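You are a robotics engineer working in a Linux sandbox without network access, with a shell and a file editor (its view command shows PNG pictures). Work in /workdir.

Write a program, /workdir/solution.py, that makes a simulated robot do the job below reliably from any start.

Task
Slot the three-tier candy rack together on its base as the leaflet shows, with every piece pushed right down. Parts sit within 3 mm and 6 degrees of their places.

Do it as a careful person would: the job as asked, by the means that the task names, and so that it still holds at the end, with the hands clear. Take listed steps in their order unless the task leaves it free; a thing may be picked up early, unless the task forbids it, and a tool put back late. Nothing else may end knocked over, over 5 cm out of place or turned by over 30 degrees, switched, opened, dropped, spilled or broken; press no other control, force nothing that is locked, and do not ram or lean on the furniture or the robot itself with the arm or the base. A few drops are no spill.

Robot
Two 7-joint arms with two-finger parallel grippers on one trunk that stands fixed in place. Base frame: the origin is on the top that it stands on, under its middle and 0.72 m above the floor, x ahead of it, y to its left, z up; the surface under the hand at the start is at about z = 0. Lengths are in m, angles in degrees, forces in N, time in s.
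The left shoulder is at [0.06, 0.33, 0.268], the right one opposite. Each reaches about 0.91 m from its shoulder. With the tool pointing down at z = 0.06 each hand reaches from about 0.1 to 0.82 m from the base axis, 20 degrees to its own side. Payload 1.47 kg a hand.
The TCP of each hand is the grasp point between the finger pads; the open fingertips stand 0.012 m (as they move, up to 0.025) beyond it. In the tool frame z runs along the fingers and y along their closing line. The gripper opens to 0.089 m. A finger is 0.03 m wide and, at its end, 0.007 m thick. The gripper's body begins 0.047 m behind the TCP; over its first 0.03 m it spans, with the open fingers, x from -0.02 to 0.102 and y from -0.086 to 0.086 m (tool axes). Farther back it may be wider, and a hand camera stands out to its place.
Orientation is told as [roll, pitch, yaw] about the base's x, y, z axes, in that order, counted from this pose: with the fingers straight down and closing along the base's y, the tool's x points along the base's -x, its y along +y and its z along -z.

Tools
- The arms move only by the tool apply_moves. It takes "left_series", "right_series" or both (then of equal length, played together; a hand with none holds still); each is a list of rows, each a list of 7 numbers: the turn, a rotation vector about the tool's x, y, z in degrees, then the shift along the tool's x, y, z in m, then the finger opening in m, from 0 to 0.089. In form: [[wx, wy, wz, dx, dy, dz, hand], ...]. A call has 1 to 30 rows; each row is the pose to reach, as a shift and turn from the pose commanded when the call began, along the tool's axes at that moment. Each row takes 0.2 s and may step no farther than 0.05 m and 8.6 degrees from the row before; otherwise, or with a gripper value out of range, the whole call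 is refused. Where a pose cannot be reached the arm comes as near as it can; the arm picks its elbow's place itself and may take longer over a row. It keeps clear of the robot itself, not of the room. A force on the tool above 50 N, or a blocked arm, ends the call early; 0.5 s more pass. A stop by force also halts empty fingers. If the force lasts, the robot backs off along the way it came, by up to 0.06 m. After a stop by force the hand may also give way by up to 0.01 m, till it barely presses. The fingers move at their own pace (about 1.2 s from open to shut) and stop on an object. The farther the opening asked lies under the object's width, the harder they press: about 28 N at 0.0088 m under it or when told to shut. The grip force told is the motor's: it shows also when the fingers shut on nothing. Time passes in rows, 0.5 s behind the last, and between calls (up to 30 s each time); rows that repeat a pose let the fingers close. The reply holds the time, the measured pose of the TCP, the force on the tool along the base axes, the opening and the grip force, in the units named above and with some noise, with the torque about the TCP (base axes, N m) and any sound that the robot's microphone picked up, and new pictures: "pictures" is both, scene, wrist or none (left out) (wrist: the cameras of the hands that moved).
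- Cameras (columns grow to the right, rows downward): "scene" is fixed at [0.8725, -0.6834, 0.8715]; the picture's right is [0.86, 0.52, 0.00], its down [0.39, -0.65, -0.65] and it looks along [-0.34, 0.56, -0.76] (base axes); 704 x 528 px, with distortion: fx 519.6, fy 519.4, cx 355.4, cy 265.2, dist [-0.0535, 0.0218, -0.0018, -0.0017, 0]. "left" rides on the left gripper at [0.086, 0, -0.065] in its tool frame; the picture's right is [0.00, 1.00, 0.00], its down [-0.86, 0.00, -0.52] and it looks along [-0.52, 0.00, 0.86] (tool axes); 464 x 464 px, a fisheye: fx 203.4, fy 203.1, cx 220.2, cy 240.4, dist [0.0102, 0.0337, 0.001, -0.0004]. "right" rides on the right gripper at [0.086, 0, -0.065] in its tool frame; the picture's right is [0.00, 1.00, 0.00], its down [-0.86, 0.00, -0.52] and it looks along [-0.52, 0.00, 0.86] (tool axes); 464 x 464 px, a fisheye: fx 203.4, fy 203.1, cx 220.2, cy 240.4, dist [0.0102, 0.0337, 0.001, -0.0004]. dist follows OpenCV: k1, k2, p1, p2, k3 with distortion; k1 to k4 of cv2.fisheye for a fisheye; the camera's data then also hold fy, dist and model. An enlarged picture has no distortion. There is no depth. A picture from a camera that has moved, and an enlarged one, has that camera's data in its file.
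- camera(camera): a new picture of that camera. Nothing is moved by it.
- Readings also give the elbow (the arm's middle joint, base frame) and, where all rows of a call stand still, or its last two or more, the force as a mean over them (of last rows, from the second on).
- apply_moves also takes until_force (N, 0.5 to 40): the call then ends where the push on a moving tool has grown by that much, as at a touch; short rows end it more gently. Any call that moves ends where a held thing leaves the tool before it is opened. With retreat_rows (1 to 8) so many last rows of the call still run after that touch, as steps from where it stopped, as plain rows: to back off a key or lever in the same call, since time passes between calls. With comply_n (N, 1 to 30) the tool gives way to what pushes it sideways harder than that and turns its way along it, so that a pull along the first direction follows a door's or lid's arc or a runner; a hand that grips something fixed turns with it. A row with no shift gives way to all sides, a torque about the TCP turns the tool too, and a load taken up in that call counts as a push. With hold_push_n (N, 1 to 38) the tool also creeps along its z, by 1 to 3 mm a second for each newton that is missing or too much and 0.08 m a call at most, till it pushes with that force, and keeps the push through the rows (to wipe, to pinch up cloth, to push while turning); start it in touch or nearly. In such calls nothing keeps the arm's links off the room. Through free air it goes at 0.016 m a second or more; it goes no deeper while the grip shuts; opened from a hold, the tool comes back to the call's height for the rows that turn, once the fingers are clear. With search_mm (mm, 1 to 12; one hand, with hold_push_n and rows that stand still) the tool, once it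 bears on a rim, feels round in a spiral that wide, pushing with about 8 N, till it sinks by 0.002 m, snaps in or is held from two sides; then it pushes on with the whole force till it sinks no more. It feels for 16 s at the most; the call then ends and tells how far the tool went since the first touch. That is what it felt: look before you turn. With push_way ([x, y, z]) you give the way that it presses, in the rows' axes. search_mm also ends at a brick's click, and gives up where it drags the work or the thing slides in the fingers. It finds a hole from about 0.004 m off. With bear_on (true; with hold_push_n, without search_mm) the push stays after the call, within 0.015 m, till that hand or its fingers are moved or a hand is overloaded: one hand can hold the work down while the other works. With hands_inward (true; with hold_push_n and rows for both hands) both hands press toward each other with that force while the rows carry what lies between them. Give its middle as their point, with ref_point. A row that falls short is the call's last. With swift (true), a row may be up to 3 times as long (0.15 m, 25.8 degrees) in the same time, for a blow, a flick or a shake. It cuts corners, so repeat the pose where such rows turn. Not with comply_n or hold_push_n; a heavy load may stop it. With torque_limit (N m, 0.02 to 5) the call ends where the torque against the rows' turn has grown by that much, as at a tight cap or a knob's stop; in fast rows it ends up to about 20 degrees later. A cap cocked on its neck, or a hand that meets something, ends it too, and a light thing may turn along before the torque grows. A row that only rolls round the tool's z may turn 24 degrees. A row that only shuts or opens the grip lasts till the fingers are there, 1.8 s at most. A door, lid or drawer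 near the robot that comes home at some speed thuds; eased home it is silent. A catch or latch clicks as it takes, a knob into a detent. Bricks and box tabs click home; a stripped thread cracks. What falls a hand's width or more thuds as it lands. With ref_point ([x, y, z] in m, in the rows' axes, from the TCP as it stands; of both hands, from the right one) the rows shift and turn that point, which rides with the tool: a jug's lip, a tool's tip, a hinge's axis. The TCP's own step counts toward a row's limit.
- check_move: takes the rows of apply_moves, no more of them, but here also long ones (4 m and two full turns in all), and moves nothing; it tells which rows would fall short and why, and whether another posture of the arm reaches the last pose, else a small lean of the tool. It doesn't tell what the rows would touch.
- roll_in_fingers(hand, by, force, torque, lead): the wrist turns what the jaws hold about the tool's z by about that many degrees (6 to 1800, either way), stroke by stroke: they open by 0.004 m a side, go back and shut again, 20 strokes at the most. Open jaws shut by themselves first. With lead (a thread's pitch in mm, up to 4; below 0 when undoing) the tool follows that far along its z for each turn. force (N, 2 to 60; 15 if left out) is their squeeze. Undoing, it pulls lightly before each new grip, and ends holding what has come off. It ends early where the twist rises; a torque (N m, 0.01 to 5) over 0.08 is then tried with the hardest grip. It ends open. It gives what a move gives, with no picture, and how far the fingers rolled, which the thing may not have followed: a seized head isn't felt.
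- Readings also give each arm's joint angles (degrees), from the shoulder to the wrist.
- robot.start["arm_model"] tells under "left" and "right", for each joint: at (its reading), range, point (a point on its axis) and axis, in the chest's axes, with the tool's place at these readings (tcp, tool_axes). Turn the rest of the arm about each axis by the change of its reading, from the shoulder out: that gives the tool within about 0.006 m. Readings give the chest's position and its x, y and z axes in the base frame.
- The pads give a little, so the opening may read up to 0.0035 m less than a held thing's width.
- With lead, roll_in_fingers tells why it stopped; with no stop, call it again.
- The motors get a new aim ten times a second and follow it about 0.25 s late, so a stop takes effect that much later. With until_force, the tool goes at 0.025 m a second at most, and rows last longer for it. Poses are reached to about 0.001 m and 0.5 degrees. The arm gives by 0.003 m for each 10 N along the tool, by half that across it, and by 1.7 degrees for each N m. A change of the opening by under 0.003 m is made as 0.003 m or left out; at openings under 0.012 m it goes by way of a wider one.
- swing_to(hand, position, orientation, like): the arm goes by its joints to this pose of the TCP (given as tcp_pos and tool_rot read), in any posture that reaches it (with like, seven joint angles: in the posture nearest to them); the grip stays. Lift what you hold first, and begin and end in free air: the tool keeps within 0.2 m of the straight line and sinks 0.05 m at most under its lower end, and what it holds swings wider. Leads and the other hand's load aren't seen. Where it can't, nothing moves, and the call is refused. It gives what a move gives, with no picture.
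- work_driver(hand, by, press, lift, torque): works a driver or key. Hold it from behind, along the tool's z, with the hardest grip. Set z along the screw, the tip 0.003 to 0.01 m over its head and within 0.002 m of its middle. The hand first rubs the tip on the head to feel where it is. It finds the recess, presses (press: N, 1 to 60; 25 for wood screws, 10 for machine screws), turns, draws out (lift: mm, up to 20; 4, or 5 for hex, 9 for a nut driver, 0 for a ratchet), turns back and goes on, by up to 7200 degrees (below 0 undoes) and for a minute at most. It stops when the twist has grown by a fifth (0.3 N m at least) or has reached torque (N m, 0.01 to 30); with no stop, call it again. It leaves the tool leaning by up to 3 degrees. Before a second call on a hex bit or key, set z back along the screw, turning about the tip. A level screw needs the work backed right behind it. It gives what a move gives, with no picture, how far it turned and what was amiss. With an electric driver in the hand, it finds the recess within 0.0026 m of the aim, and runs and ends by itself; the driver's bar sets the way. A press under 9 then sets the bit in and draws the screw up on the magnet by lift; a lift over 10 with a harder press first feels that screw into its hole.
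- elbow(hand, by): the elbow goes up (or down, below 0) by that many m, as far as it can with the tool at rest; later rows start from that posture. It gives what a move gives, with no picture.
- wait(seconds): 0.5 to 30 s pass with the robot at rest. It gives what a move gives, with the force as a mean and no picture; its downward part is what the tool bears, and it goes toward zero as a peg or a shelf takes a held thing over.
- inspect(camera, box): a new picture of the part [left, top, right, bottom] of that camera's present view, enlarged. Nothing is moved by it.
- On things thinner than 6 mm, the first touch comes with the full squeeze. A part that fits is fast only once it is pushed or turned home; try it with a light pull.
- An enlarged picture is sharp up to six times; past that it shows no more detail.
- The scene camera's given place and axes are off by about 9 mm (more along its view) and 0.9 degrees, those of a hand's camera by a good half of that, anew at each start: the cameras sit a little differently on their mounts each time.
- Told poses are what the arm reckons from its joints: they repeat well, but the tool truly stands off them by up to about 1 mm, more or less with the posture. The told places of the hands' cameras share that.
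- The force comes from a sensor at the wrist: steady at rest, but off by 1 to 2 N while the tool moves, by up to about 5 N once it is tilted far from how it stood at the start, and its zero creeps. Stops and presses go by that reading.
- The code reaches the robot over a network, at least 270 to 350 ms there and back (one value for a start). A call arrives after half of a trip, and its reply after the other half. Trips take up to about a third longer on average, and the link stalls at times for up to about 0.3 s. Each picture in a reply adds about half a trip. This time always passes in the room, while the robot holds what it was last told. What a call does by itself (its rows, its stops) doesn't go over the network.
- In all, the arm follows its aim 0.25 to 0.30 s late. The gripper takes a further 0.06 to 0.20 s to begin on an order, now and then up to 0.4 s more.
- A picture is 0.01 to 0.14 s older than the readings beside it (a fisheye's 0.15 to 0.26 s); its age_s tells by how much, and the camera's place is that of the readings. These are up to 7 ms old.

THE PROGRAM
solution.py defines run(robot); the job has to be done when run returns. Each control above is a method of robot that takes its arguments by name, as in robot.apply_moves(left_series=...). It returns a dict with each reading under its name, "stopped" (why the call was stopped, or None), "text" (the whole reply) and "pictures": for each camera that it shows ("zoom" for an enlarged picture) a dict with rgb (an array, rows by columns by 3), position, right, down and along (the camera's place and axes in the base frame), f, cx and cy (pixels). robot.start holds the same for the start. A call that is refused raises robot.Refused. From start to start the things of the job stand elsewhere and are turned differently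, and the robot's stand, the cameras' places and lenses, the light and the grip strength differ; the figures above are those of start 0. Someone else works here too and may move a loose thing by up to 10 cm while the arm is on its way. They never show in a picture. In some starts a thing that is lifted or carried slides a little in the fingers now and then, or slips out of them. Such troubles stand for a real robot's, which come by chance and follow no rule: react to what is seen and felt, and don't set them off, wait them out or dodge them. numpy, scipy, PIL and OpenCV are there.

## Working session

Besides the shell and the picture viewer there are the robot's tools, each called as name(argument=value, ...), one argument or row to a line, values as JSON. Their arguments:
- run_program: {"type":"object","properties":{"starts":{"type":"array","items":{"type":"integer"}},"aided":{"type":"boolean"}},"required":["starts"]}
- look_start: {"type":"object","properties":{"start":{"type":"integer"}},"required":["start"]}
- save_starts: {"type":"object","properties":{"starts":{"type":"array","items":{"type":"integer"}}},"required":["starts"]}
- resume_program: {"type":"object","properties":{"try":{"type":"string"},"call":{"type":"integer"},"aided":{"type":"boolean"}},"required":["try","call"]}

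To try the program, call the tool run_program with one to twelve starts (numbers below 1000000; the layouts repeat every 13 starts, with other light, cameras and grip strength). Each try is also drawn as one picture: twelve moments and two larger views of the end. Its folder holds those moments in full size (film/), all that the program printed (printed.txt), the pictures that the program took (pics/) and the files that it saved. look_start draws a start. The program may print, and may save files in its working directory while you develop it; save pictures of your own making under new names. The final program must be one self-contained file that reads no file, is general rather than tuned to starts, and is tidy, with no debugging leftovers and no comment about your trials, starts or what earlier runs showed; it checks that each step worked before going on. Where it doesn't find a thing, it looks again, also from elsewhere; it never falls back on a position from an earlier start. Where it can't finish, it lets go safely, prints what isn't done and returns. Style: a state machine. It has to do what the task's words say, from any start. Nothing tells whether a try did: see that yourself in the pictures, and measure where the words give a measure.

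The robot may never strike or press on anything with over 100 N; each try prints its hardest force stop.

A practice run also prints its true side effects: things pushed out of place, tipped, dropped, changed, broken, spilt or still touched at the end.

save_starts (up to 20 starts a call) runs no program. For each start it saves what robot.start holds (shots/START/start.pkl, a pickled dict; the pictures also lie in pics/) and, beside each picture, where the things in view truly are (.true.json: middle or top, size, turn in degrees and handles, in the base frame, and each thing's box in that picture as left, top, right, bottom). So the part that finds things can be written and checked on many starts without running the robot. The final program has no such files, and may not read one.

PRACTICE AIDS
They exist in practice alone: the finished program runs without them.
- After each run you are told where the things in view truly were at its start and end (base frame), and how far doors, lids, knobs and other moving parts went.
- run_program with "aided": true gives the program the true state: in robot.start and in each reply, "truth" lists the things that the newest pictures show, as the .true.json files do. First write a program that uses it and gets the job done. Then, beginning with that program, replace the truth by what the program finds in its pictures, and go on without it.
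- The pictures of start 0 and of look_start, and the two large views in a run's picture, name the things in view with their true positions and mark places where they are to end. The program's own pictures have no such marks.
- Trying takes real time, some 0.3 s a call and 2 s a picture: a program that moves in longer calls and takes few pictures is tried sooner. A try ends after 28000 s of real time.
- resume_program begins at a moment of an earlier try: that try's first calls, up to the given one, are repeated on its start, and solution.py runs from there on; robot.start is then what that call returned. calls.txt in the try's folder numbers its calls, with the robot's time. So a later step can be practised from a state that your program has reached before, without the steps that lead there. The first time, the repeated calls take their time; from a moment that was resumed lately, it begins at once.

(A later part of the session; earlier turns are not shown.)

run_program(
  starts=[120,121,124,125,126,127,128,129,130,139],
  aided=true,
)

```text
start 120: the program ran to its end; ended at 1815 s after 644 calls; force stops 0; side effects: none; picture: runs/028_start120/film.png
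truly, at the start (base frame, m): stepped rack side middle [0.457, -0.355, 0.083], turned 90.0 degrees; stepped rack side middle [0.405, -0.355, 0.083], turned 90.0 degrees; slotted rack shelf middle [0.656, 0.245, 0.029], turned 90.0 degrees; slotted rack shelf middle [0.486, 0.245, 0.029], turned 90.0 degrees; slotted rack shelf middle [0.571, 0.245, 0.029], turned 90.0 degrees; rack lip middle [0.665, -0.355, 0.052], turned 90.0 degrees; rack lip middle [0.613, -0.355, 0.052], turned 90.0 degrees; rack lip middle [0.561, -0.355, 0.052], turned 90.0 degrees; rack header middle [0.509, -0.355, 0.07], turned 90.0 degrees; lane divider middle [0.405, 0.153, 0.033], turned 180.0 degrees; lane divider middle [0.405, 0.199, 0.033], turned 180.0 degrees; lane divider middle [0.405, 0.245, 0.033], turned 180.0 degrees; lane divider middle [0.405, 0.291, 0.033], turned 180.0 degrees; lane divider middle [0.405, 0.337, 0.033], turned 180.0 degrees; candy rack base middle [0.535, -0.055, 0.022], turned 90.0 degrees; candy rack leaflet middle [0.227, 0.277, 0.133], turned 88.0 degrees
truly, at the end (base frame, m): stepped rack side middle [0.535, -0.155, 0.084], turned 180.0 degrees; stepped rack side middle [0.535, 0.045, 0.084], turned 180.0 degrees; slotted rack shelf middle [0.535, -0.055, 0.109], turned 90.0 degrees; slotted rack shelf middle [0.597, -0.055, 0.084], turned 90.0 degrees; slotted rack shelf middle [0.473, -0.055, 0.134], turned 90.0 degrees; rack lip middle [0.628, -0.055, 0.067], turned 90.0 degrees; rack lip middle [0.566, -0.055, 0.092], turned 90.0 degrees; rack lip middle [0.504, -0.055, 0.117], turned 90.0 degrees; rack header middle [0.442, -0.055, 0.16], turned 90.0 degrees; lane divider middle [0.597, -0.088, 0.097], turned 180.0 degrees; lane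 divider middle [0.597, -0.023, 0.097], turned 180.0 degrees; lane divider middle [0.546, -0.094, 0.125], turned -57.0 degrees; lane divider middle [0.405, 0.291, 0.033], turned 180.0 degrees; lane divider middle [0.405, 0.337, 0.033], turned 180.0 degrees; painted trim middle [0.37, 0.76, 0.189], turned -90.0 degrees; routing template middle [0.22, 0.76, 0.189], turned -90.0 degrees
   DROP 248 transport header tool at [-72.4 -99.3 262.6]
header: it slipped out of the fingers
   TEXT 329 lift divider 1 stopped in row 4 (left hand): the held thing left the tool; the commanded pose is now the measured one
divider 1: it slipped out of the fingers
   DROP 429 transport divider 3 tool at [  2.6 -33.3 260.3]
divider 3: it slipped out of the fingers
Not done: divider 3, divider 4, divider 5

start 121: the simulator could not run this start; take another

start 124: the simulator could not run this start; take another

start 125: the program ran to its end; ended at 2078 s after 733 calls; force stops 0; side effects: none; picture: runs/028_start125/film.png
truly, at the start (base frame, m): stepped rack side middle [0.214, -0.15, 0.083], turned 45.0 degrees; stepped rack side middle [0.177, -0.113, 0.083], turned 45.0 degrees; slotted rack shelf middle [0.779, 0.134, 0.029], turned 45.0 degrees; slotted rack shelf middle [0.657, 0.252, 0.029], turned 45.0 degrees; slotted rack shelf middle [0.718, 0.194, 0.029], turned 45.0 degrees; rack lip middle [0.361, -0.297, 0.052], turned 45.0 degrees; rack lip middle [0.324, -0.26, 0.052], turned 45.0 degrees; rack lip middle [0.287, -0.223, 0.052], turned 45.0 degrees; rack header middle [0.25, -0.187, 0.07], turned 45.0 degrees; lane divider middle [0.536, 0.246, 0.033], turned 135.0 degrees; lane divider middle [0.569, 0.279, 0.033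], turned 135.0 degrees; lane divider middle [0.6, 0.309, 0.033], turned 136.0 degrees; candy rack base middle [0.481, 0.007, 0.022], turned 45.0 degrees; rack jig board middle [0.481, 0.007, 0.023], turned 45.0 degrees; candy rack leaflet middle [0.575, 0.482, 0.093], turned 152.0 degrees
truly, at the end (base frame, m): stepped rack side middle [0.41, -0.063, 0.084], turned 135.0 degrees; stepped rack side middle [0.552, 0.078, 0.084], turned 135.0 degrees; slotted rack shelf middle [0.481, 0.008, 0.109], turned 45.0 degrees; slotted rack shelf middle [0.525, -0.036, 0.084], turned 45.0 degrees; slotted rack shelf middle [0.437, 0.051, 0.134], turned 45.0 degrees; rack lip middle [0.547, -0.058, 0.067], turned 45.0 degrees; rack lip middle [0.503, -0.015, 0.092], turned 45.0 degrees; rack lip middle [0.459, 0.029, 0.117], turned 45.0 degrees; rack header middle [0.415, 0.073, 0.16], turned 45.0 degrees; lane divider middle [0.502, -0.06, 0.097], turned 135.0 degrees; lane divider middle [0.548, -0.013, 0.097], turned 135.0 degrees; lane divider middle [0.458, -0.016, 0.122], turned 134.0 degrees; lane divider middle [0.504, 0.031, 0.122], turned 135.0 degrees; lane divider middle [0.438, 0.051, 0.147], turned 135.0 degrees; candy rack leaflet middle [0.575, 0.48, 0.088], turned 152.0 degrees
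   DROP 330 transport divider 1 tool at [  0.2  47.3 249.8]
divider 1: it slipped out of the fingers
divider 1: the fingers met something
   DROP 479 transport divider 4 tool at [-89.4 252.3 246.1]
divider 4: it slipped out of the fingers
divider 4: the fingers met something
divider 4: it is not where it was
divider 4: it is not where it was
   DROP 585 transport divider 5 tool at [-99.4 228.7 262.8]
divider 5: it slipped out of the fingers
The rack is assembled.
TRUE worst 1.1 mm, tilt 0, clock 2077

start 126: the program ran to its end; ended at 2379 s after 787 calls; force stops 0; side effects: none; picture: runs/028_start126/film.png
truly, at the start (base frame, m): stepped rack side middle [0.214, -0.15, 0.083], turned 45.0 degrees; stepped rack side middle [0.177, -0.113, 0.083], turned 45.0 degrees; slotted rack shelf middle [0.779, 0.132, 0.029], turned 45.0 degrees; slotted rack shelf middle [0.659, 0.253, 0.029], turned 45.0 degrees; slotted rack shelf middle [0.719, 0.193, 0.029], turned 45.0 degrees; rack lip middle [0.361, -0.297, 0.052], turned 45.0 degrees; rack lip middle [0.324, -0.261, 0.052], turned 45.0 degrees; rack lip middle [0.287, -0.224, 0.052], turned 45.0 degrees; rack header middle [0.251, -0.187, 0.07], turned 45.0 degrees; lane divider middle [0.537, 0.245, 0.033], turned 135.0 degrees; lane divider middle [0.57, 0.278, 0.033], turned 135.0 degrees; lane divider middle [0.603, 0.31, 0.033], turned 135.0 degrees; lane divider middle [0.636, 0.342, 0.033], turned 135.0 degrees; lane divider middle [0.665, 0.37, 0.036], turned 137.0 degrees; candy rack base middle [0.481, 0.006, 0.022], turned 45.0 degrees; rack jig board middle [0.482, 0.006, 0.023], turned 45.0 degrees
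truly, at the end (base frame, m): stepped rack side middle [0.411, -0.064, 0.084], turned 135.0 degrees; stepped rack side middle [0.552, 0.077, 0.084], turned 135.0 degrees; slotted rack shelf middle [0.482, 0.006, 0.109], turned 45.0 degrees; slotted rack shelf middle [0.525, -0.038, 0.084], turned 45.0 degrees; slotted rack shelf middle [0.438, 0.051, 0.134], turned 45.0 degrees; rack lip middle [0.547, -0.059, 0.067], turned 45.0 degrees; rack lip middle [0.503, -0.015, 0.092], turned 45.0 degrees; rack lip middle [0.459, 0.029, 0.117], turned 45.0 degrees; rack header middle [0.416, 0.072, 0.16], turned -135.0 degrees; lane divider middle [0.502, -0.061, 0.097], turned 135.0 degrees; lane divider middle [0.549, -0.014, 0.097], turned 135.0 degrees; lane divider middle [0.458, -0.017, 0.122], turned 135.0 degrees; lane divider middle [0.505, 0.03, 0.122], turned 135.0 degrees; lane divider middle [0.438, 0.051, 0.147], turned 135.0 degrees; candy rack leaflet middle [0.765, 0.459, 0.251], turned -143.0 degrees
   REFUSED swing_to find leaflet it found no way there; nothing moved
right side: it slipped out of the fingers
   TEXT 236 lift lip 1 stopped in row 7 (right hand): the held thing left the tool; the commanded pose is now the measured one
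lip 1: it slipped out of the fingers
   DROP 342 transport header tool at [-95.1   0.5 261.2]
header: it slipped out of the fingers
   DROP 477 transport divider 2 tool at [ 65.2  33.3 190.2]
divider 2: it slipped out of the fingers
   DROP 538 align divider 4 tool at [  2.3  33.8 196.3]
divider 4: it slipped out of the fingers
   DROP 594 transport divider 5 tool at [-58.7  -0.2 261.2]
divider 5: it slipped out of the fingers
divider 5: it slipped out of the fingers
divider 5: the fingers met something
divider 5: it slipped out of the fingers
The rack is assembled.
TRUE worst 1.0 mm, tilt 0, clock 2378

start 127: the program ran to its end; ended at 3136 s after 965 calls; force stops 0; side effects: candy fin1 on the floor; picture: runs/028_start127/film.png
truly, at the start (base frame, m): stepped rack side middle [0.457, -0.355, 0.083], turned 90.0 degrees; stepped rack side middle [0.405, -0.355, 0.083], turned 90.0 degrees; slotted rack shelf middle [0.656, 0.245, 0.029], turned 90.0 degrees; slotted rack shelf middle [0.486, 0.245, 0.029], turned 90.0 degrees; slotted rack shelf middle [0.571, 0.245, 0.029], turned 90.0 degrees; rack lip middle [0.665, -0.355, 0.052], turned 90.0 degrees; rack lip middle [0.613, -0.355, 0.052], turned 90.0 degrees; rack lip middle [0.561, -0.355, 0.052], turned 90.0 degrees; rack header middle [0.509, -0.355, 0.07], turned 90.0 degrees; lane divider middle [0.405, 0.153, 0.033], turned 180.0 degrees; lane divider middle [0.405, 0.199, 0.033], turned 180.0 degrees; lane divider middle [0.405, 0.245, 0.033], turned 180.0 degrees; lane divider middle [0.405, 0.291, 0.033], turned 180.0 degrees; lane divider middle [0.405, 0.337, 0.033], turned 180.0 degrees; candy rack leaflet middle [0.244, 0.24, 0.133], turned 91.0 degrees;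 orange t-shirt middle [0.233, -0.578, 0.044], its own corners (two of the hem, then the upper outer ends) [[0.327, -0.57, 0.003], [0.223, -0.596, 0.002], [0.314, -0.449, 0.012], [0.302, -0.637, 0.001]], the middle of its top edge [0.123, -0.546, 0.005], 12% lying open
truly, at the end (base frame, m): stepped rack side middle [0.535, -0.155, 0.084], turned -180.0 degrees; stepped rack side middle [0.535, 0.045, 0.084], turned -180.0 degrees; slotted rack shelf middle [0.535, -0.055, 0.109], turned 90.0 degrees; slotted rack shelf middle [0.597, -0.055, 0.084], turned 90.0 degrees; slotted rack shelf middle [0.474, -0.055, 0.134], turned 90.0 degrees; rack lip middle [0.628, -0.055, 0.067], turned 90.0 degrees; rack lip middle [0.566, -0.055, 0.092], turned 90.0 degrees; rack lip middle [0.504, -0.055, 0.117], turned 90.0 degrees; rack header middle [0.443, -0.056, 0.16], turned 90.0 degrees; lane divider middle [1.499, -0.127, -0.703], turned 177.0 degrees; lane divider middle [0.405, 0.199, 0.033], turned 180.0 degrees; lane divider middle [0.405, 0.245, 0.033], turned 180.0 degrees; lane divider middle [0.405, 0.291, 0.033], turned 180.0 degrees; lane divider middle [0.405, 0.337, 0.033], turned 180.0 degrees; painted trim middle [0.37, 0.76, 0.189], turned -90.0 degrees; routing template middle [0.22, 0.76, 0.189], turned -90.0 degrees
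   DROP 248 transport header tool at [-79.9 -66.6 262.5]
header: it slipped out of the fingers
header: the second hand does not see it
header: the fingers missed it
header: the fingers missed it
header: the second hand does not see it
   DROP 407 transport divider 1 tool at [ 49.8 -21.4 250.3]
divider 1: it slipped out of the fingers
divider 1: no hand can get at it
divider 1: the fingers missed it
divider 1: no hand can get at it
Not done: divider 1, divider 2, divider 3, divider 4, divider 5

start 128: the program ran to its end; ended at 1532 s after 549 calls; force stops 0; side effects: none; picture: runs/028_start128/film.png
truly, at the start (base frame, m): stepped rack side middle [0.214, -0.15, 0.083], turned 45.0 degrees; stepped rack side middle [0.177, -0.113, 0.083], turned 45.0 degrees; slotted rack shelf middle [0.779, 0.134, 0.029], turned 45.0 degrees; slotted rack shelf middle [0.658, 0.254, 0.029], turned 45.0 degrees; slotted rack shelf middle [0.718, 0.194, 0.029], turned 45.0 degrees; rack lip middle [0.361, -0.297, 0.052], turned 45.0 degrees; rack lip middle [0.324, -0.26, 0.052], turned 45.0 degrees; rack lip middle [0.287, -0.223, 0.052], turned 45.0 degrees; rack header middle [0.25, -0.187, 0.07], turned 45.0 degrees; lane divider middle [0.536, 0.246, 0.033], turned 135.0 degrees; lane divider middle [0.569, 0.279, 0.033], turned 135.0 degrees; lane divider middle [0.601, 0.311, 0.033], turned 135.0 degrees; lane divider middle [0.634, 0.344, 0.033], turned 135.0 degrees; lane divider middle [0.666, 0.376, 0.033], turned 135.0 degrees; candy rack base middle [0.481, 0.007, 0.022], turned 45.0 degrees; rack jig board middle [0.481, 0.007, 0.023], turned 45.0 degrees
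truly, at the end (base frame, m): stepped rack side middle [0.41, -0.064, 0.084], turned 135.0 degrees; stepped rack side middle [0.552, 0.078, 0.084], turned 135.0 degrees; slotted rack shelf middle [0.481, 0.007, 0.109], turned 45.0 degrees; slotted rack shelf middle [0.525, -0.037, 0.084], turned 45.0 degrees; slotted rack shelf middle [0.437, 0.051, 0.134], turned 45.0 degrees; rack lip middle [0.547, -0.058, 0.067], turned 45.0 degrees; rack lip middle [0.503, -0.015, 0.092], turned 45.0 degrees; rack lip middle [0.459, 0.029, 0.117], turned 45.0 degrees; rack header middle [0.415, 0.073, 0.16], turned 45.0 degrees; lane divider middle [0.502, -0.06, 0.097], turned 135.0 degrees; lane divider middle [0.549, -0.013, 0.097], turned 135.0 degrees; lane divider middle [0.458, -0.016, 0.122], turned 135.0 degrees; lane divider middle [0.492, 0.017, 0.116], turned 103.0 degrees; lane divider middle [0.666, 0.376, 0.033], turned 135.0 degrees; candy rack leaflet middle [0.482, 0.501, 0.133], turned 35.0 degrees
   DROP 311 align divider 1 tool at [ 66.8 -34.3 155.3]
divider 1: it slipped out of the fingers
divider 1: it is not where it was
divider 1: it is not where it was
   DROP 466 align divider 4 tool at [  5.6  32.7 202.6]
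divider 4: it slipped out of the fingers
divider 4: no hand can get at it
divider 4: no hand can get at it
divider 4: no hand can get at it
divider 4: no hand can get at it
Not done: divider 4, divider 5

start 129: the program did not end by itself; ended at 786 s after 334 calls; force stops 0; side effects: candy fin1 on the floor; picture: runs/028_start129/film.png
truly, at the start (base frame, m): stepped rack side middle [0.457, -0.355, 0.083], turned 90.0 degrees; stepped rack side middle [0.405, -0.355, 0.083], turned 90.0 degrees; slotted rack shelf middle [0.656, 0.245, 0.029], turned 90.0 degrees; slotted rack shelf middle [0.486, 0.245, 0.029], turned 90.0 degrees; slotted rack shelf middle [0.571, 0.245, 0.029], turned 90.0 degrees; rack lip middle [0.665, -0.355, 0.052], turned 90.0 degrees; rack lip middle [0.613, -0.355, 0.052], turned 90.0 degrees; rack lip middle [0.561, -0.355, 0.052], turned 90.0 degrees; rack header middle [0.509, -0.355, 0.07], turned 90.0 degrees; lane divider middle [0.405, 0.153, 0.033], turned 180.0 degrees; lane divider middle [0.405, 0.199, 0.033], turned 180.0 degrees; lane divider middle [0.405, 0.245, 0.033], turned 180.0 degrees; lane divider middle [0.405, 0.291, 0.033], turned 180.0 degrees; lane divider middle [0.405, 0.337, 0.033], turned 180.0 degrees; candy rack leaflet middle [0.241, 0.255, 0.133], turned 90.0 degrees; orange t-shirt middle [0.233, -0.578, 0.044], its own corners (two of the hem, then the upper outer ends) [[0.327, -0.57, 0.003], [0.223, -0.596, 0.002], [0.314, -0.449, 0.012], [0.302, -0.637, 0.001]], the middle of its top edge [0.123, -0.546, 0.005], 12% lying open
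truly, at the end (base frame, m): stepped rack side middle [0.535, -0.155, 0.084], turned -180.0 degrees; stepped rack side middle [0.535, 0.045, 0.084], turned -180.0 degrees; slotted rack shelf middle [0.535, -0.055, 0.109], turned 90.0 degrees; slotted rack shelf middle [0.597, -0.055, 0.084], turned 90.0 degrees; slotted rack shelf middle [0.473, -0.055, 0.134], turned 90.0 degrees; rack lip middle [0.628, -0.055, 0.067], turned 90.0 degrees; rack lip middle [0.566, -0.055, 0.092], turned 90.0 degrees; rack lip middle [0.504, -0.055, 0.117], turned 90.0 degrees; rack header middle [0.442, -0.056, 0.16], turned 90.0 degrees; lane divider middle [1.427, -0.217, -0.717], turned 95.0 degrees; lane divider middle [0.405, 0.199, 0.033], turned 180.0 degrees; lane divider middle [0.405, 0.245, 0.033], turned 180.0 degrees; lane divider middle [0.405, 0.291, 0.033], turned 180.0 degrees; lane divider middle [0.405, 0.337, 0.033], turned 180.0 degrees; candy rack leaflet middle [0.241, 0.255, 0.133], turned 90.0 degrees; orange t-shirt middle [0.233, -0.578, 0.044], its own corners (two of the hem, then the upper outer ends) [[0.327, -0.57, 0.003], [0.223, -0.596, 0.002], [0.314, -0.449, 0.012], [0.302, -0.637, 0.001]], the middle of its top edge [0.123, -0.546, 0.005], 12% lying open
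   DROP 254 align header tool at [-95.7   2.3 226.4]
header: it slipped out of the fingers
   DROP 315 transport divider 1 tool at [ 50.  -21.1 250.3]
divider 1: it slipped out of the fingers

start 130: the program ran to its end; ended at 1618 s after 603 calls; force stops 0; side effects: none; picture: runs/028_start130/film.png
truly, at the start (base frame, m): stepped rack side middle [0.457, -0.355, 0.083], turned 90.0 degrees; stepped rack side middle [0.405, -0.355, 0.083], turned 90.0 degrees; slotted rack shelf middle [0.656, 0.245, 0.029], turned 90.0 degrees; slotted rack shelf middle [0.486, 0.245, 0.029], turned 90.0 degrees; slotted rack shelf middle [0.571, 0.245, 0.029], turned 90.0 degrees; rack lip middle [0.665, -0.355, 0.052], turned 90.0 degrees; rack lip middle [0.613, -0.355, 0.052], turned 90.0 degrees; rack lip middle [0.561, -0.355, 0.052], turned 90.0 degrees; rack header middle [0.509, -0.355, 0.07], turned 90.0 degrees; lane divider middle [0.405, 0.153, 0.033], turned 180.0 degrees; lane divider middle [0.405, 0.199, 0.033], turned 180.0 degrees; lane divider middle [0.405, 0.245, 0.033], turned 180.0 degrees; lane divider middle [0.405, 0.291, 0.033], turned 180.0 degrees; lane divider middle [0.405, 0.337, 0.033], turned 180.0 degrees; candy rack leaflet middle [0.249, 0.238, 0.133], turned 90.0 degrees; candy rack base middle [0.535, -0.055, 0.022], turned 90.0 degrees
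truly, at the end (base frame, m): stepped rack side middle [0.535, -0.155, 0.084], turned 180.0 degrees; stepped rack side middle [0.535, 0.045, 0.084], turned 180.0 degrees; slotted rack shelf middle [0.535, -0.055, 0.109], turned 90.0 degrees; slotted rack shelf middle [0.597, -0.055, 0.084], turned 90.0 degrees; slotted rack shelf middle [0.473, -0.055, 0.134], turned 90.0 degrees; rack lip middle [0.628, -0.055, 0.067], turned 90.0 degrees; rack lip middle [0.566, -0.055, 0.092], turned 90.0 degrees; rack lip middle [0.504, -0.055, 0.117], turned 90.0 degrees; rack header middle [0.442, -0.055, 0.16], turned 90.0 degrees; lane divider middle [0.597, -0.088, 0.097], turned 180.0 degrees; lane divider middle [0.597, -0.023, 0.097], turned -180.0 degrees; lane divider middle [0.535, -0.088, 0.122], turned 180.0 degrees; lane divider middle [0.535, -0.022, 0.122], turned 179.0 degrees; lane divider middle [0.473, -0.055, 0.147], turned 180.0 degrees; painted trim middle [0.37, 0.76, 0.189], turned -90.0 degrees; routing template middle [0.22, 0.76, 0.189], turned -90.0 degrees
   DROP 308 align divider 1 tool at [ 64.7 -33.2 155.7]
divider 1: it slipped out of the fingers
   DROP 395 transport divider 3 tool at [  3.8 -33.5 261. ]
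divider 3: it slipped out of the fingers
   DROP 453 transport divider 4 tool at [  2.4  33.4 245.2]
divider 4: it slipped out of the fingers
   DROP 541 align divider 5 tool at [-57.   -0.  241.7]
divider 5: it slipped out of the fingers
The rack is assembled.
TRUE worst 1.3 mm, tilt 0, clock 1617

start 139: the simulator could not run this start; take another
```

```bash
cd /workdir/runs; ls -d 028*; ls -la 028_start129 028_start121 028_start139 2>&1 | head -40; cat 028_start129/printed.txt | tail; tail -5 028_start129/calls.txt | cut -c1-200
```

```text
028_start120
028_start121
028_start124
028_start125
028_start126
028_start127
028_start128
028_start129
028_start130
028_start139
028_start121:
total 160
drwxr-xr-x   4 agent agent   4096 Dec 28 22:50 .
drwxr-xr-x 132 agent agent   4096 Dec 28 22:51 ..
drwxr-xr-x   2 agent agent  20480 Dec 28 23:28 .link
drwxr-xr-x   2 agent agent  12288 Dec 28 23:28 pics
-rw-r--r--   1 agent agent    265 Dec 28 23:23 printed.txt
-rw-r--r--   1 agent agent 118251 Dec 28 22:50 solution.py

028_start129:
total 1760
drwxr-xr-x   4 agent agent    4096 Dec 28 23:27 .
drwxr-xr-x 132 agent agent    4096 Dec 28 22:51 ..
-rw-r--r--   1 agent agent    7374 Jan  1  1970 calls.txt
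drwxr-xr-x   2 agent agent    4096 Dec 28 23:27 film
-rw-r--r--   1 agent agent 1644758 Jan  1  1970 film.png
drwxr-xr-x   2 agent agent   12288 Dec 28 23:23 pics
-rw-r--r--   1 agent agent     192 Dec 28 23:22 printed.txt
-rw-r--r--   1 agent agent  118251 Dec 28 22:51 solution.py

028_start139:
total 160
drwxr-xr-x   4 agent agent   4096 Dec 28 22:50 .
drwxr-xr-x 132 agent agent   4096 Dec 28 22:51 ..
drwxr-xr-x   2 agent agent  20480 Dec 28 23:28 .link
drwxr-xr-x   2 agent agent  12288 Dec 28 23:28 pics
-rw-r--r--   1 agent agent    336 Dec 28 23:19 printed.txt
-rw-r--r--   1 agent agent 118251 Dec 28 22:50 solution.py
   DROP 254 align header tool at [-95.7   2.3 226.4]
header: it slipped out of the fingers
   DROP 315 transport divider 1 tool at [ 50.  -21.1 250.3]
divider 1: it slipped out of the fingers
330 781.5 s apply_moves
331 781.9 s inspect
332 784.1 s swing_to
333 785.2 s apply_moves
334 785.7 s inspect
```

```bash
cd /workdir/runs; for s in 120 128 127 125; do echo == $s; awk '/DROP.*divider/{f=1} f' 028_start$s/notes.txt | grep -v "^      \(placed\|measure\|match\)" | grep -v "^[0-9]* \(choose\|transport\|align\|insert\|release\|lift\|grasp\|recover\)" | cut -c1-170 | tail -42; done
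```

```text
== 120
   DROP 429 transport divider 3 tool at [  2.6 -33.3 260.3]
divider 3: it slipped out of the fingers
431 find divider 3 1074.2 l [  2.8 -33.4 230.1] [-0. -0. -0.] LOST true-est [   8.2   -5.6 -143.1] tilt 71 grip 7 w6 direct cpu 0.0
431 search divider 3 1108.8 l [  4.1 -43.6  93.1] [ 71.  13. 123.] loose true-est [ 0.2 -0.6 -0. ] tilt 71 cpu 62.2
448 find divider 3 1148.6 r [  4.1 -43.6  93.1] [ 71.  13. 123.] LOST true-est [ 0.2 -0.6 -0. ] tilt 71 grip 105 w26 INDIRECT cpu 3.5
453 search divider 3 1204.1 l [  4.1 -43.6  93.1] [ 71.  13. 123.] loose true-est [ 0.2 -0.6  0. ] tilt 71 cpu 68.3
471 find divider 3 1244.4 r [  4.1 -43.6  93.1] [ 71.  13. 123.] LOST true-est [ 0.2 -0.6  0. ] tilt 71 grip 105 w26 INDIRECT cpu 2.3
476 search divider 3 1288.9 l [  4.1 -43.6  93.1] [ 71.  13. 123.] loose true-est [ 0.2 -0.6  0. ] tilt 71 cpu 60.4
494 find divider 3 1329.8 r [  4.1 -43.6  93.1] [ 71.  13. 123.] LOST true-est [ 0.2 -0.6  0. ] tilt 71 grip 105 w26 INDIRECT cpu 2.0
499 search divider 3 1369.1 l [  4.1 -43.6  93.2] [ 71.  13. 123.] loose true-est [ 0.2 -0.6 -0. ] tilt 71 cpu 47.0
517 find divider 3 1409.5 r [  4.1 -43.6  93.2] [ 71.  13. 123.] LOST true-est [ 0.2 -0.6 -0. ] tilt 71 grip 105 w26 INDIRECT cpu 1.4
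522 search divider 3 1448.6 l [  4.1 -43.6  93.1] [ 71.  13. 123.] loose true-est [ 0.2 -0.6  0. ] tilt 71 cpu 47.6
540 find divider 3 1487.9 r [  4.1 -43.6  93.1] [ 71.  13. 123.] LOST true-est [ 0.2 -0.6  0. ] tilt 71 grip 105 w26 INDIRECT cpu 1.5
545 search divider 3 1523.4 l [  4.1 -43.6  93.1] [ 71.  13. 123.] loose true-est [ 0.2 -0.6  0. ] tilt 71 cpu 41.7
563 find divider 3 1563.5 r [  4.1 -43.6  93.1] [ 71.  13. 123.] LOST true-est [ 0.2 -0.6  0. ] tilt 71 grip 105 w26 INDIRECT cpu 1.3
568 search divider 3 1601.4 l [  4.1 -43.6  93.1] [ 71.  13. 123.] loose true-est [ 0.1 -0.6  0. ] tilt 71 cpu 48.9
586 find divider 3 1641.4 r [  4.1 -43.6  93.1] [ 71.  13. 123.] LOST true-est [ 0.1 -0.6  0. ] tilt 71 grip 105 w26 INDIRECT cpu 1.4
591 search divider 3 1681.0 l [  4.1 -43.6  93.1] [ 71.  13. 123.] loose true-est [ 0.2 -0.6  0. ] tilt 71 cpu 65.2
609 find divider 3 1720.4 r [  4.1 -43.6  93.1] [ 71.  13. 123.] LOST true-est [ 0.2 -0.6  0. ] tilt 71 grip 105 w26 INDIRECT cpu 1.7
614 search divider 3 1762.8 l [  4.1 -43.6  93.1] [ 71.  13. 123.] loose true-est [ 0.2 -0.6  0. ] tilt 71 cpu 64.3
632 inspect  1814.4  cpu 8.5
645 finish divider 2 1814.4  cpu 0.0
Not done: divider 3, divider 4, divider 5
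== 128
331 find divider 1 798.1 r [ 65.5 -33.9  67.1] [   2.   19. -180.] loose true-est [-0.9  1.2 -0.6] tilt 18 grip 6 w6 direct cpu 20.7
336 approach divider 1 802.6 r [ 65.5 -33.9  67.1] [   2.   19. -180.] loose true-est [-0.9  1.2 -0.6] tilt 18 grip 6 w6 direct cpu 0.3
divider 1: it is not where it was
339 find divider 1 813.3 r [ 65.4 -34.2  67.5] [   4.   21. -179.] loose true-est [-0.4  1.4 -0.9] tilt 18 grip 20 w6 direct cpu 0.7
344 approach divider 1 817.1 r [ 65.4 -34.2  67.5] [   4.   21. -179.] loose true-est [-0.4  1.4 -0.9] tilt 18 grip 20 w6 direct cpu 0.3
divider 1: it is not where it was
347 find divider 1 827.3 r [ 65.4 -34.2  67.5] [   4.   21. -179.] LOST true-est [-0.4  1.4 -0.9] tilt 18 grip 4 w6 direct cpu 0.5
352 search divider 1 909.4 l [ 66.2 -32.9  67.2] [ -0. -16.  -1.] loose true-est [-1.8  0.5 -0.8] tilt 18 cpu 77.6
370 find divider 1 949.7 r [ 66.4 -33.8  66. ] [ -1. -19.   0.] loose true-est [-1.7  1.4  0.5] tilt 18 grip 7 w6 direct cpu 0.5
375 approach divider 1 953.6 r [ 66.4 -33.8  66.7] [ -1. -16.   0.] loose true-est [-2.   1.4 -0.4] tilt 18 grip 7 w6 direct cpu 0.2
398 find divider 2 1014.3 l [-128.7  254.9   -5. ] [0. 0. 0.]  true-est [-1.9 -0.2  0. ] tilt 0 grip 7 w6 direct cpu 0.3
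402 approach divider 2 1016.9 l [-128.9  254.4   -5. ] [0. 0. 1.]  true-est [-1.6  0.3 -0. ] tilt 0 grip 7 w6 direct cpu 0.1
424 find divider 3 1086.5 l [-128.2  301.    -5. ] [ 0.  0. -0.]  true-est [-2.3 -1.  -0. ] tilt 0 grip 7 w6 direct cpu 0.3
428 approach divider 3 1089.4 l [-128.1  300.5   -5. ] [0. 0. 0.]  true-est [-2.5 -0.5 -0. ] tilt 0 grip 7 w6 direct cpu 0.1
450 find divider 4 1180.7 l [-128.   346.4   -5. ] [ 0.  0. -0.]  true-est [-2.5  0.2  0. ] tilt 0 grip 7 w6 direct cpu 0.3
454 approach divider 4 1183.9 l [-127.3  346.4   -5. ] [ 0.  0. -1.]  true-est [-3.2  0.2 -0. ] tilt 0 grip 7 w6 direct cpu 0.1
   TEXT 465 align divider 4 heard: thud
   DROP 466 align divider 4 tool at [  5.6  32.7 202.6]
divider 4: it slipped out of the fingers
468 find divider 4 1226.8 l [  2.7  33.4 173.1] [-0. -0.  0.] LOST true-est [ -2.4 -18.5 -95.1] tilt 90 grip 7 w6 direct cpu 0.0
468 search divider 4 1283.3 l [ 5.2 22.3 87.5] [-90.  -0. 148.] loose true-est [-0.1  0.3 -0.4] tilt 90 cpu 62.0
486 find divider 4 1283.3 l [ 5.2 22.3 87.5] [-90.  -0. 148.] loose true-est [-0.1  0.3 -0.4] tilt 90 grip 7 w6 direct cpu 1.0
486 poke divider 4 1283.3 l [ 5.2 22.3 87.5] [-90.  -0. 148.] LOST true-est [-0.1  0.3 -0.4] tilt 90 grip 7 w6 direct cpu 0.0
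divider 4: no hand can get at it
487 find divider 4 1316.2 l [ 5.2 22.3 87.5] [-90.  -0. 148.] LOST true-est [-0.1  0.3 -0.4] tilt 90 grip 7 w6 direct cpu 0.0
487 search divider 4 1348.8 l [ 5.2 22.3 87.3] [-90.   0. 148.] loose true-est [-0.1  0.3 -0.3] tilt 90 cpu 53.8
503 find divider 4 1348.8 l [ 5.2 22.3 87.3] [-90.   0. 148.] loose true-est [-0.1  0.3 -0.3] tilt 90 grip 7 w6 direct cpu 0.6
503 poke divider 4 1348.8 l [ 5.2 22.3 87.3] [-90.   0. 148.] LOST true-est [-0.1  0.3 -0.3] tilt 90 grip 7 w6 direct cpu 0.0
divider 4: no hand can get at it
504 find divider 4 1381.7 l [ 5.2 22.3 87.3] [-90.   0. 148.] LOST true-est [-0.1  0.3 -0.3] tilt 90 grip 7 w6 direct cpu 0.0
504 search divider 4 1412.0 l [ 5.2 22.3 87.5] [ 90.   0. -32.] loose true-est [-0.1  0.3 -0.4] tilt 90 cpu 45.1
520 find divider 4 1412.0 l [ 5.2 22.3 87.5] [ 90.   0. -32.] loose true-est [-0.1  0.3 -0.4] tilt 90 grip 7 w6 direct cpu 0.7
520 poke divider 4 1412.0 l [ 5.2 22.3 87.5] [ 90.   0. -32.] LOST true-est [-0.1  0.3 -0.4] tilt 90 grip 7 w6 direct cpu 0.0
divider 4: no hand can get at it
521 find divider 4 1444.8 l [ 5.2 22.3 87.5] [ 90.   0. -32.] LOST true-est [-0.1  0.3 -0.4] tilt 90 grip 7 w6 direct cpu 0.0
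521 search divider 4 1481.7 l [ 5.2 22.3 87.4] [ 90.  -0. -32.] loose true-est [-0.1  0.3 -0.3] tilt 90 cpu 49.6
537 find divider 4 1481.7 l [ 5.2 22.3 87.4] [ 90.  -0. -32.] loose true-est [-0.1  0.3 -0.3] tilt 90 grip 7 w6 direct cpu 0.9
537 poke divider 4 1481.7 l [ 5.2 22.3 87.4] [ 90.  -0. -32.] LOST true-est [-0.1  0.3 -0.3] tilt 90 grip 7 w6 direct cpu 0.0
divider 4: no hand can get at it
538 inspect  1531.6  cpu 7.7
550 finish divider 3 1531.6  cpu 0.0
Not done: divider 4, divider 5
== 127
   DROP 407 transport divider 1 tool at [ 49.8 -21.4 250.3]
divider 1: it slipped out of the fingers
409 find divider 1 1056.0 l [ 49.7 -21.5 219.7] [-0.  0.  0.] LOST true-est [-179.7  275.5 -224.7] tilt 0 grip 7 w6 direct cpu 0.0
409 search divider 1 1689.3 l [-253.6  542.1   23.8] [-25.   2. -88.] loose true-est [ 119.8 -149.8  -27.9] tilt 0 cpu 441.2
585 find divider 1 1739.9 l [-253.6  541.1   23. ] [-24.   0. -88.] LOST true-est [ 119.9 -149.2  -27.2] tilt 0 grip 6 w6 direct cpu 2.3
592 search divider 1 1936.3 l [-130.9  544.4  -30.5] [-21.  -4. -96.] loose true-est [  -2.4 -152.6   26.2] tilt 0 cpu 162.5
649 find divider 1 1936.3 l [-130.9  544.4  -30.5] [-21.  -4. -96.] loose true-est [  -2.4 -152.6   26.2] tilt 0 grip 6 w6 direct cpu 0.7
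649 poke divider 1 1936.3 l [-130.9  544.4  -30.5] [-21.  -4. -96.] LOST true-est [  -2.4 -152.6   26.2] tilt 0 grip 6 w6 direct cpu 5.2
divider 1: no hand can get at it
650 find divider 1 1969.2 l [-130.9  544.4  -30.5] [-21.  -4. -96.] LOST true-est [  -2.4 -152.6   26.2] tilt 0 grip 6 w6 direct cpu 0.0
650 search divider 1 2103.3 l [-253.7  542.8   22.9] [-24.   5. -89.] loose true-est [ 120.  -150.2  -27.1] tilt 0 cpu 127.2
692 find divider 1 2139.9 l [-253.7  542.9   22.9] [-24.   5. -89.] loose true-est [ 120.  -150.2  -27.1] tilt 0 grip 5 w6 direct cpu 1.3
695 approach divider 1 2144.0 l [-253.6  542.5   23.2] [-24.   5. -89.] loose true-est [ 119.9 -149.9  -27.4] tilt 0 grip 5 w6 direct cpu 0.3
divider 1: the fingers missed it
702 find divider 1 2167.6 l [-253.6  542.5   23.2] [-24.   5. -89.] LOST true-est [ 119.9 -149.9  -27.4] tilt 0 grip 21 w6 direct cpu 1.7
707 search divider 1 2575.1 r [-98.1 -61.  141.7] [ -6. -38.  94.] loose true-est [ -31.2  320.5 -144.8] tilt 0 cpu 365.6
821 find divider 1 2613.3 r [-98.1 -61.  141.7] [ -6. -38.  94.] LOST true-est [ -31.2  320.5 -144.8] tilt 0 grip 92 w52 INDIRECT cpu 6.3
825 search divider 1 3081.9 r [-353.  -369.3  -37. ] [-27.   3. -95.] loose true-est [219.  624.1  32.9] tilt 0 cpu 421.7
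953 find divider 1 3081.9 r [-353.  -369.3  -37. ] [-27.   3. -95.] loose true-est [219.  624.1  32.9] tilt 0 grip 92 w52 INDIRECT cpu 3.4
953 poke divider 1 3081.9 r [-353.  -369.3  -37. ] [-27.   3. -95.] LOST true-est [219.  624.1  32.9] tilt 0 grip 92 w52 INDIRECT cpu 9.1
divider 1: no hand can get at it
954 inspect  3135.3  cpu 9.0
966 finish header 3135.3  cpu 0.0
Not done: divider 1, divider 2, divider 3, divider 4, divider 5
== 125
473 approach divider 4 1279.2 l [-128.1  346.6   -4.9] [ 0.  0. -1.]  true-est [-3.2 -0.6 -0.1] tilt 0 grip 7 w6 direct cpu 0.1
   TEXT 478 transport divider 4 heard: thud
   DROP 479 transport divider 4 tool at [-89.4 252.3 246.1]
divider 4: it slipped out of the fingers
481 find divider 4 1297.3 l [-89.7 252.4 215.9] [ 0.  0. -0.] LOST true-est [ -40.9  139.5 -220.9] tilt 0 grip 7 w6 direct cpu 0.0
481 search divider 4 1330.7 l [-207.7  303.7  -24.2] [-93.   1.  17.] loose true-est [-0.1 -0.3 -1.4] tilt 90 cpu 53.9
498 find divider 4 1378.9 l [-207.5  303.6  -22.6] [-91.   0.  17.] loose true-est [-0.3 -0.3 -3.2] tilt 90 grip 171 w52 INDIRECT cpu 6.2
505 approach divider 4 1383.3 l [-208.   303.5  -23.1] [-91.   3.  17.] loose true-est [ 0.2 -0.1 -2.8] tilt 90 grip 171 w52 INDIRECT cpu 0.3
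divider 4: the fingers met something
511 find divider 4 1405.1 l [-208.1  303.8  -23.9] [-89.   2.  17.] loose true-est [ 0.3 -0.5 -2.3] tilt 90 grip 169 w52 INDIRECT cpu 4.1
516 approach divider 4 1414.1 l [-208.6  304.2  -25.7] [-90.   0.  17.] loose true-est [ 0.8 -0.9 -0.4] tilt 90 grip 169 w52 INDIRECT cpu 0.2
523 hand_over divider 4 1445.6 r [-65.8 -78.  316.8] [ -30.    0. -133.] loose true-est [-2.2  1.3 -0.6] tilt 34 grip 6 w6 direct cpu 1.8
529 approach divider 4 1448.8 r [-65.8 -78.  316.8] [ -30.    0. -133.] loose true-est [-2.2  1.3 -0.6] tilt 34 grip 6 w6 direct cpu 0.2
divider 4: it is not where it was
535 hand_over divider 4 1472.2 r [-65.8 -75.8 315.1] [ -33.    9. -148.] loose true-est [-1.3  1.5 -0.5] tilt 38 grip 4 w6 direct cpu 1.5
540 approach divider 4 1475.5 r [-65.8 -75.8 315.1] [ -33.    9. -148.] loose true-est [-1.3  1.5 -0.5] tilt 38 grip 4 w6 direct cpu 0.2
divider 4: it is not where it was
546 hand_over divider 4 1496.8 r [-66.2 -76.6 315.4] [ -35.   -9. -122.] loose true-est [-2.8  0.7 -0.8] tilt 37 grip 8 w6 direct cpu 1.8
551 approach divider 4 1500.8 r [-66.2 -76.7 315.4] [ -34.   -9. -122.] loose true-est [-2.7  0.7 -0.7] tilt 37 grip 8 w6 direct cpu 0.2
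575 find divider 5 1577.8 l [-128.3  391.8   -4.9] [0. 0. 1.]  true-est [-2.3  0.  -0.1] tilt 0 grip 7 w6 direct cpu 0.3
579 approach divider 5 1580.6 l [-128.1  391.9   -4.8] [ 0.  0. -0.]  true-est [-2.4 -0.  -0.2] tilt 0 grip 7 w6 direct cpu 0.1
   TEXT 584 transport divider 5 heard: thud
   DROP 585 transport divider 5 tool at [-99.4 228.7 262.8]
divider 5: it slipped out of the fingers
587 find divider 5 1597.6 l [-99.6 228.7 232.6] [ 0. -0.  0.] LOST true-est [ -21.8   64.9 -243.6] tilt 90 grip 7 w6 direct cpu 0.0
587 search divider 5 1731.3 l [-120.4  302.9   -0.6] [91.  1. -3.] loose true-est [-0.4 -0.3 -1.2] tilt 90 cpu 114.7
631 find divider 5 1767.2 l [-120.4  302.7   -0.4] [91.  0. -4.] loose true-est [-0.4 -0.2 -1.5] tilt 90 grip 68 w52 INDIRECT cpu 2.4
634 approach divider 5 1772.0 l [-119.9  302.7   -0.4] [91. -0. -3.] loose true-est [-0.9 -0.1 -1.5] tilt 90 grip 68 w52 INDIRECT cpu 0.3
641 hand_over divider 5 1802.7 r [-70.  -72.7 317.9] [44.  0. 44.] loose true-est [-1.3  0.9 -0.4] tilt 44 grip 7 w6 direct cpu 2.1
647 approach divider 5 1806.1 r [-69.9 -72.7 317.8] [43.  0. 44.] loose true-est [-1.2  0.9 -0.4] tilt 44 grip 7 w6 direct cpu 0.2
672 find leaflet 1893.8 l [-446.2  383.3   61.2] [-129.   -1. -164.] loose true-est [3.8 6.2 5.7] tilt 99 grip 54 w3 direct cpu 0.4
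677 approach leaflet 1898.1 l [-446.3  381.8   61.4] [-129.   -1. -164.] loose true-est [3.8 7.7 5.5] tilt 99 grip 54 w3 direct cpu 0.2
681 shift leaflet 1915.3  cpu 0.1
684 scout leaflet 1939.5 leaflet [-425.3  338.8   66.2] [-127.   -0. -149.] cpu 50.7
698 find leaflet 1978.2 l [-425.4  338.6   65.6] [-127.   -0. -149.] loose true-est [0.9 0.  1.4] tilt 99 grip 54 w3 direct cpu 0.8
701 approach leaflet 1982.1 l [-425.7  339.    65.9] [-127.   -0. -148.] loose true-est [ 1.3 -0.4  1.1] tilt 99 grip 54 w3 direct cpu 0.4
705 shift leaflet 2006.8  cpu 0.1
709 scout leaflet 2029.3 leaflet [-268.5  401.    78.5] [-122.   -0. -163.] cpu 44.6
723 inspect  2077.7  cpu 10.8
734 finish divider 5 2077.7  cpu 0.0
The rack is assembled.
TRUE worst 1.1 mm, tilt 0, clock 2077
```

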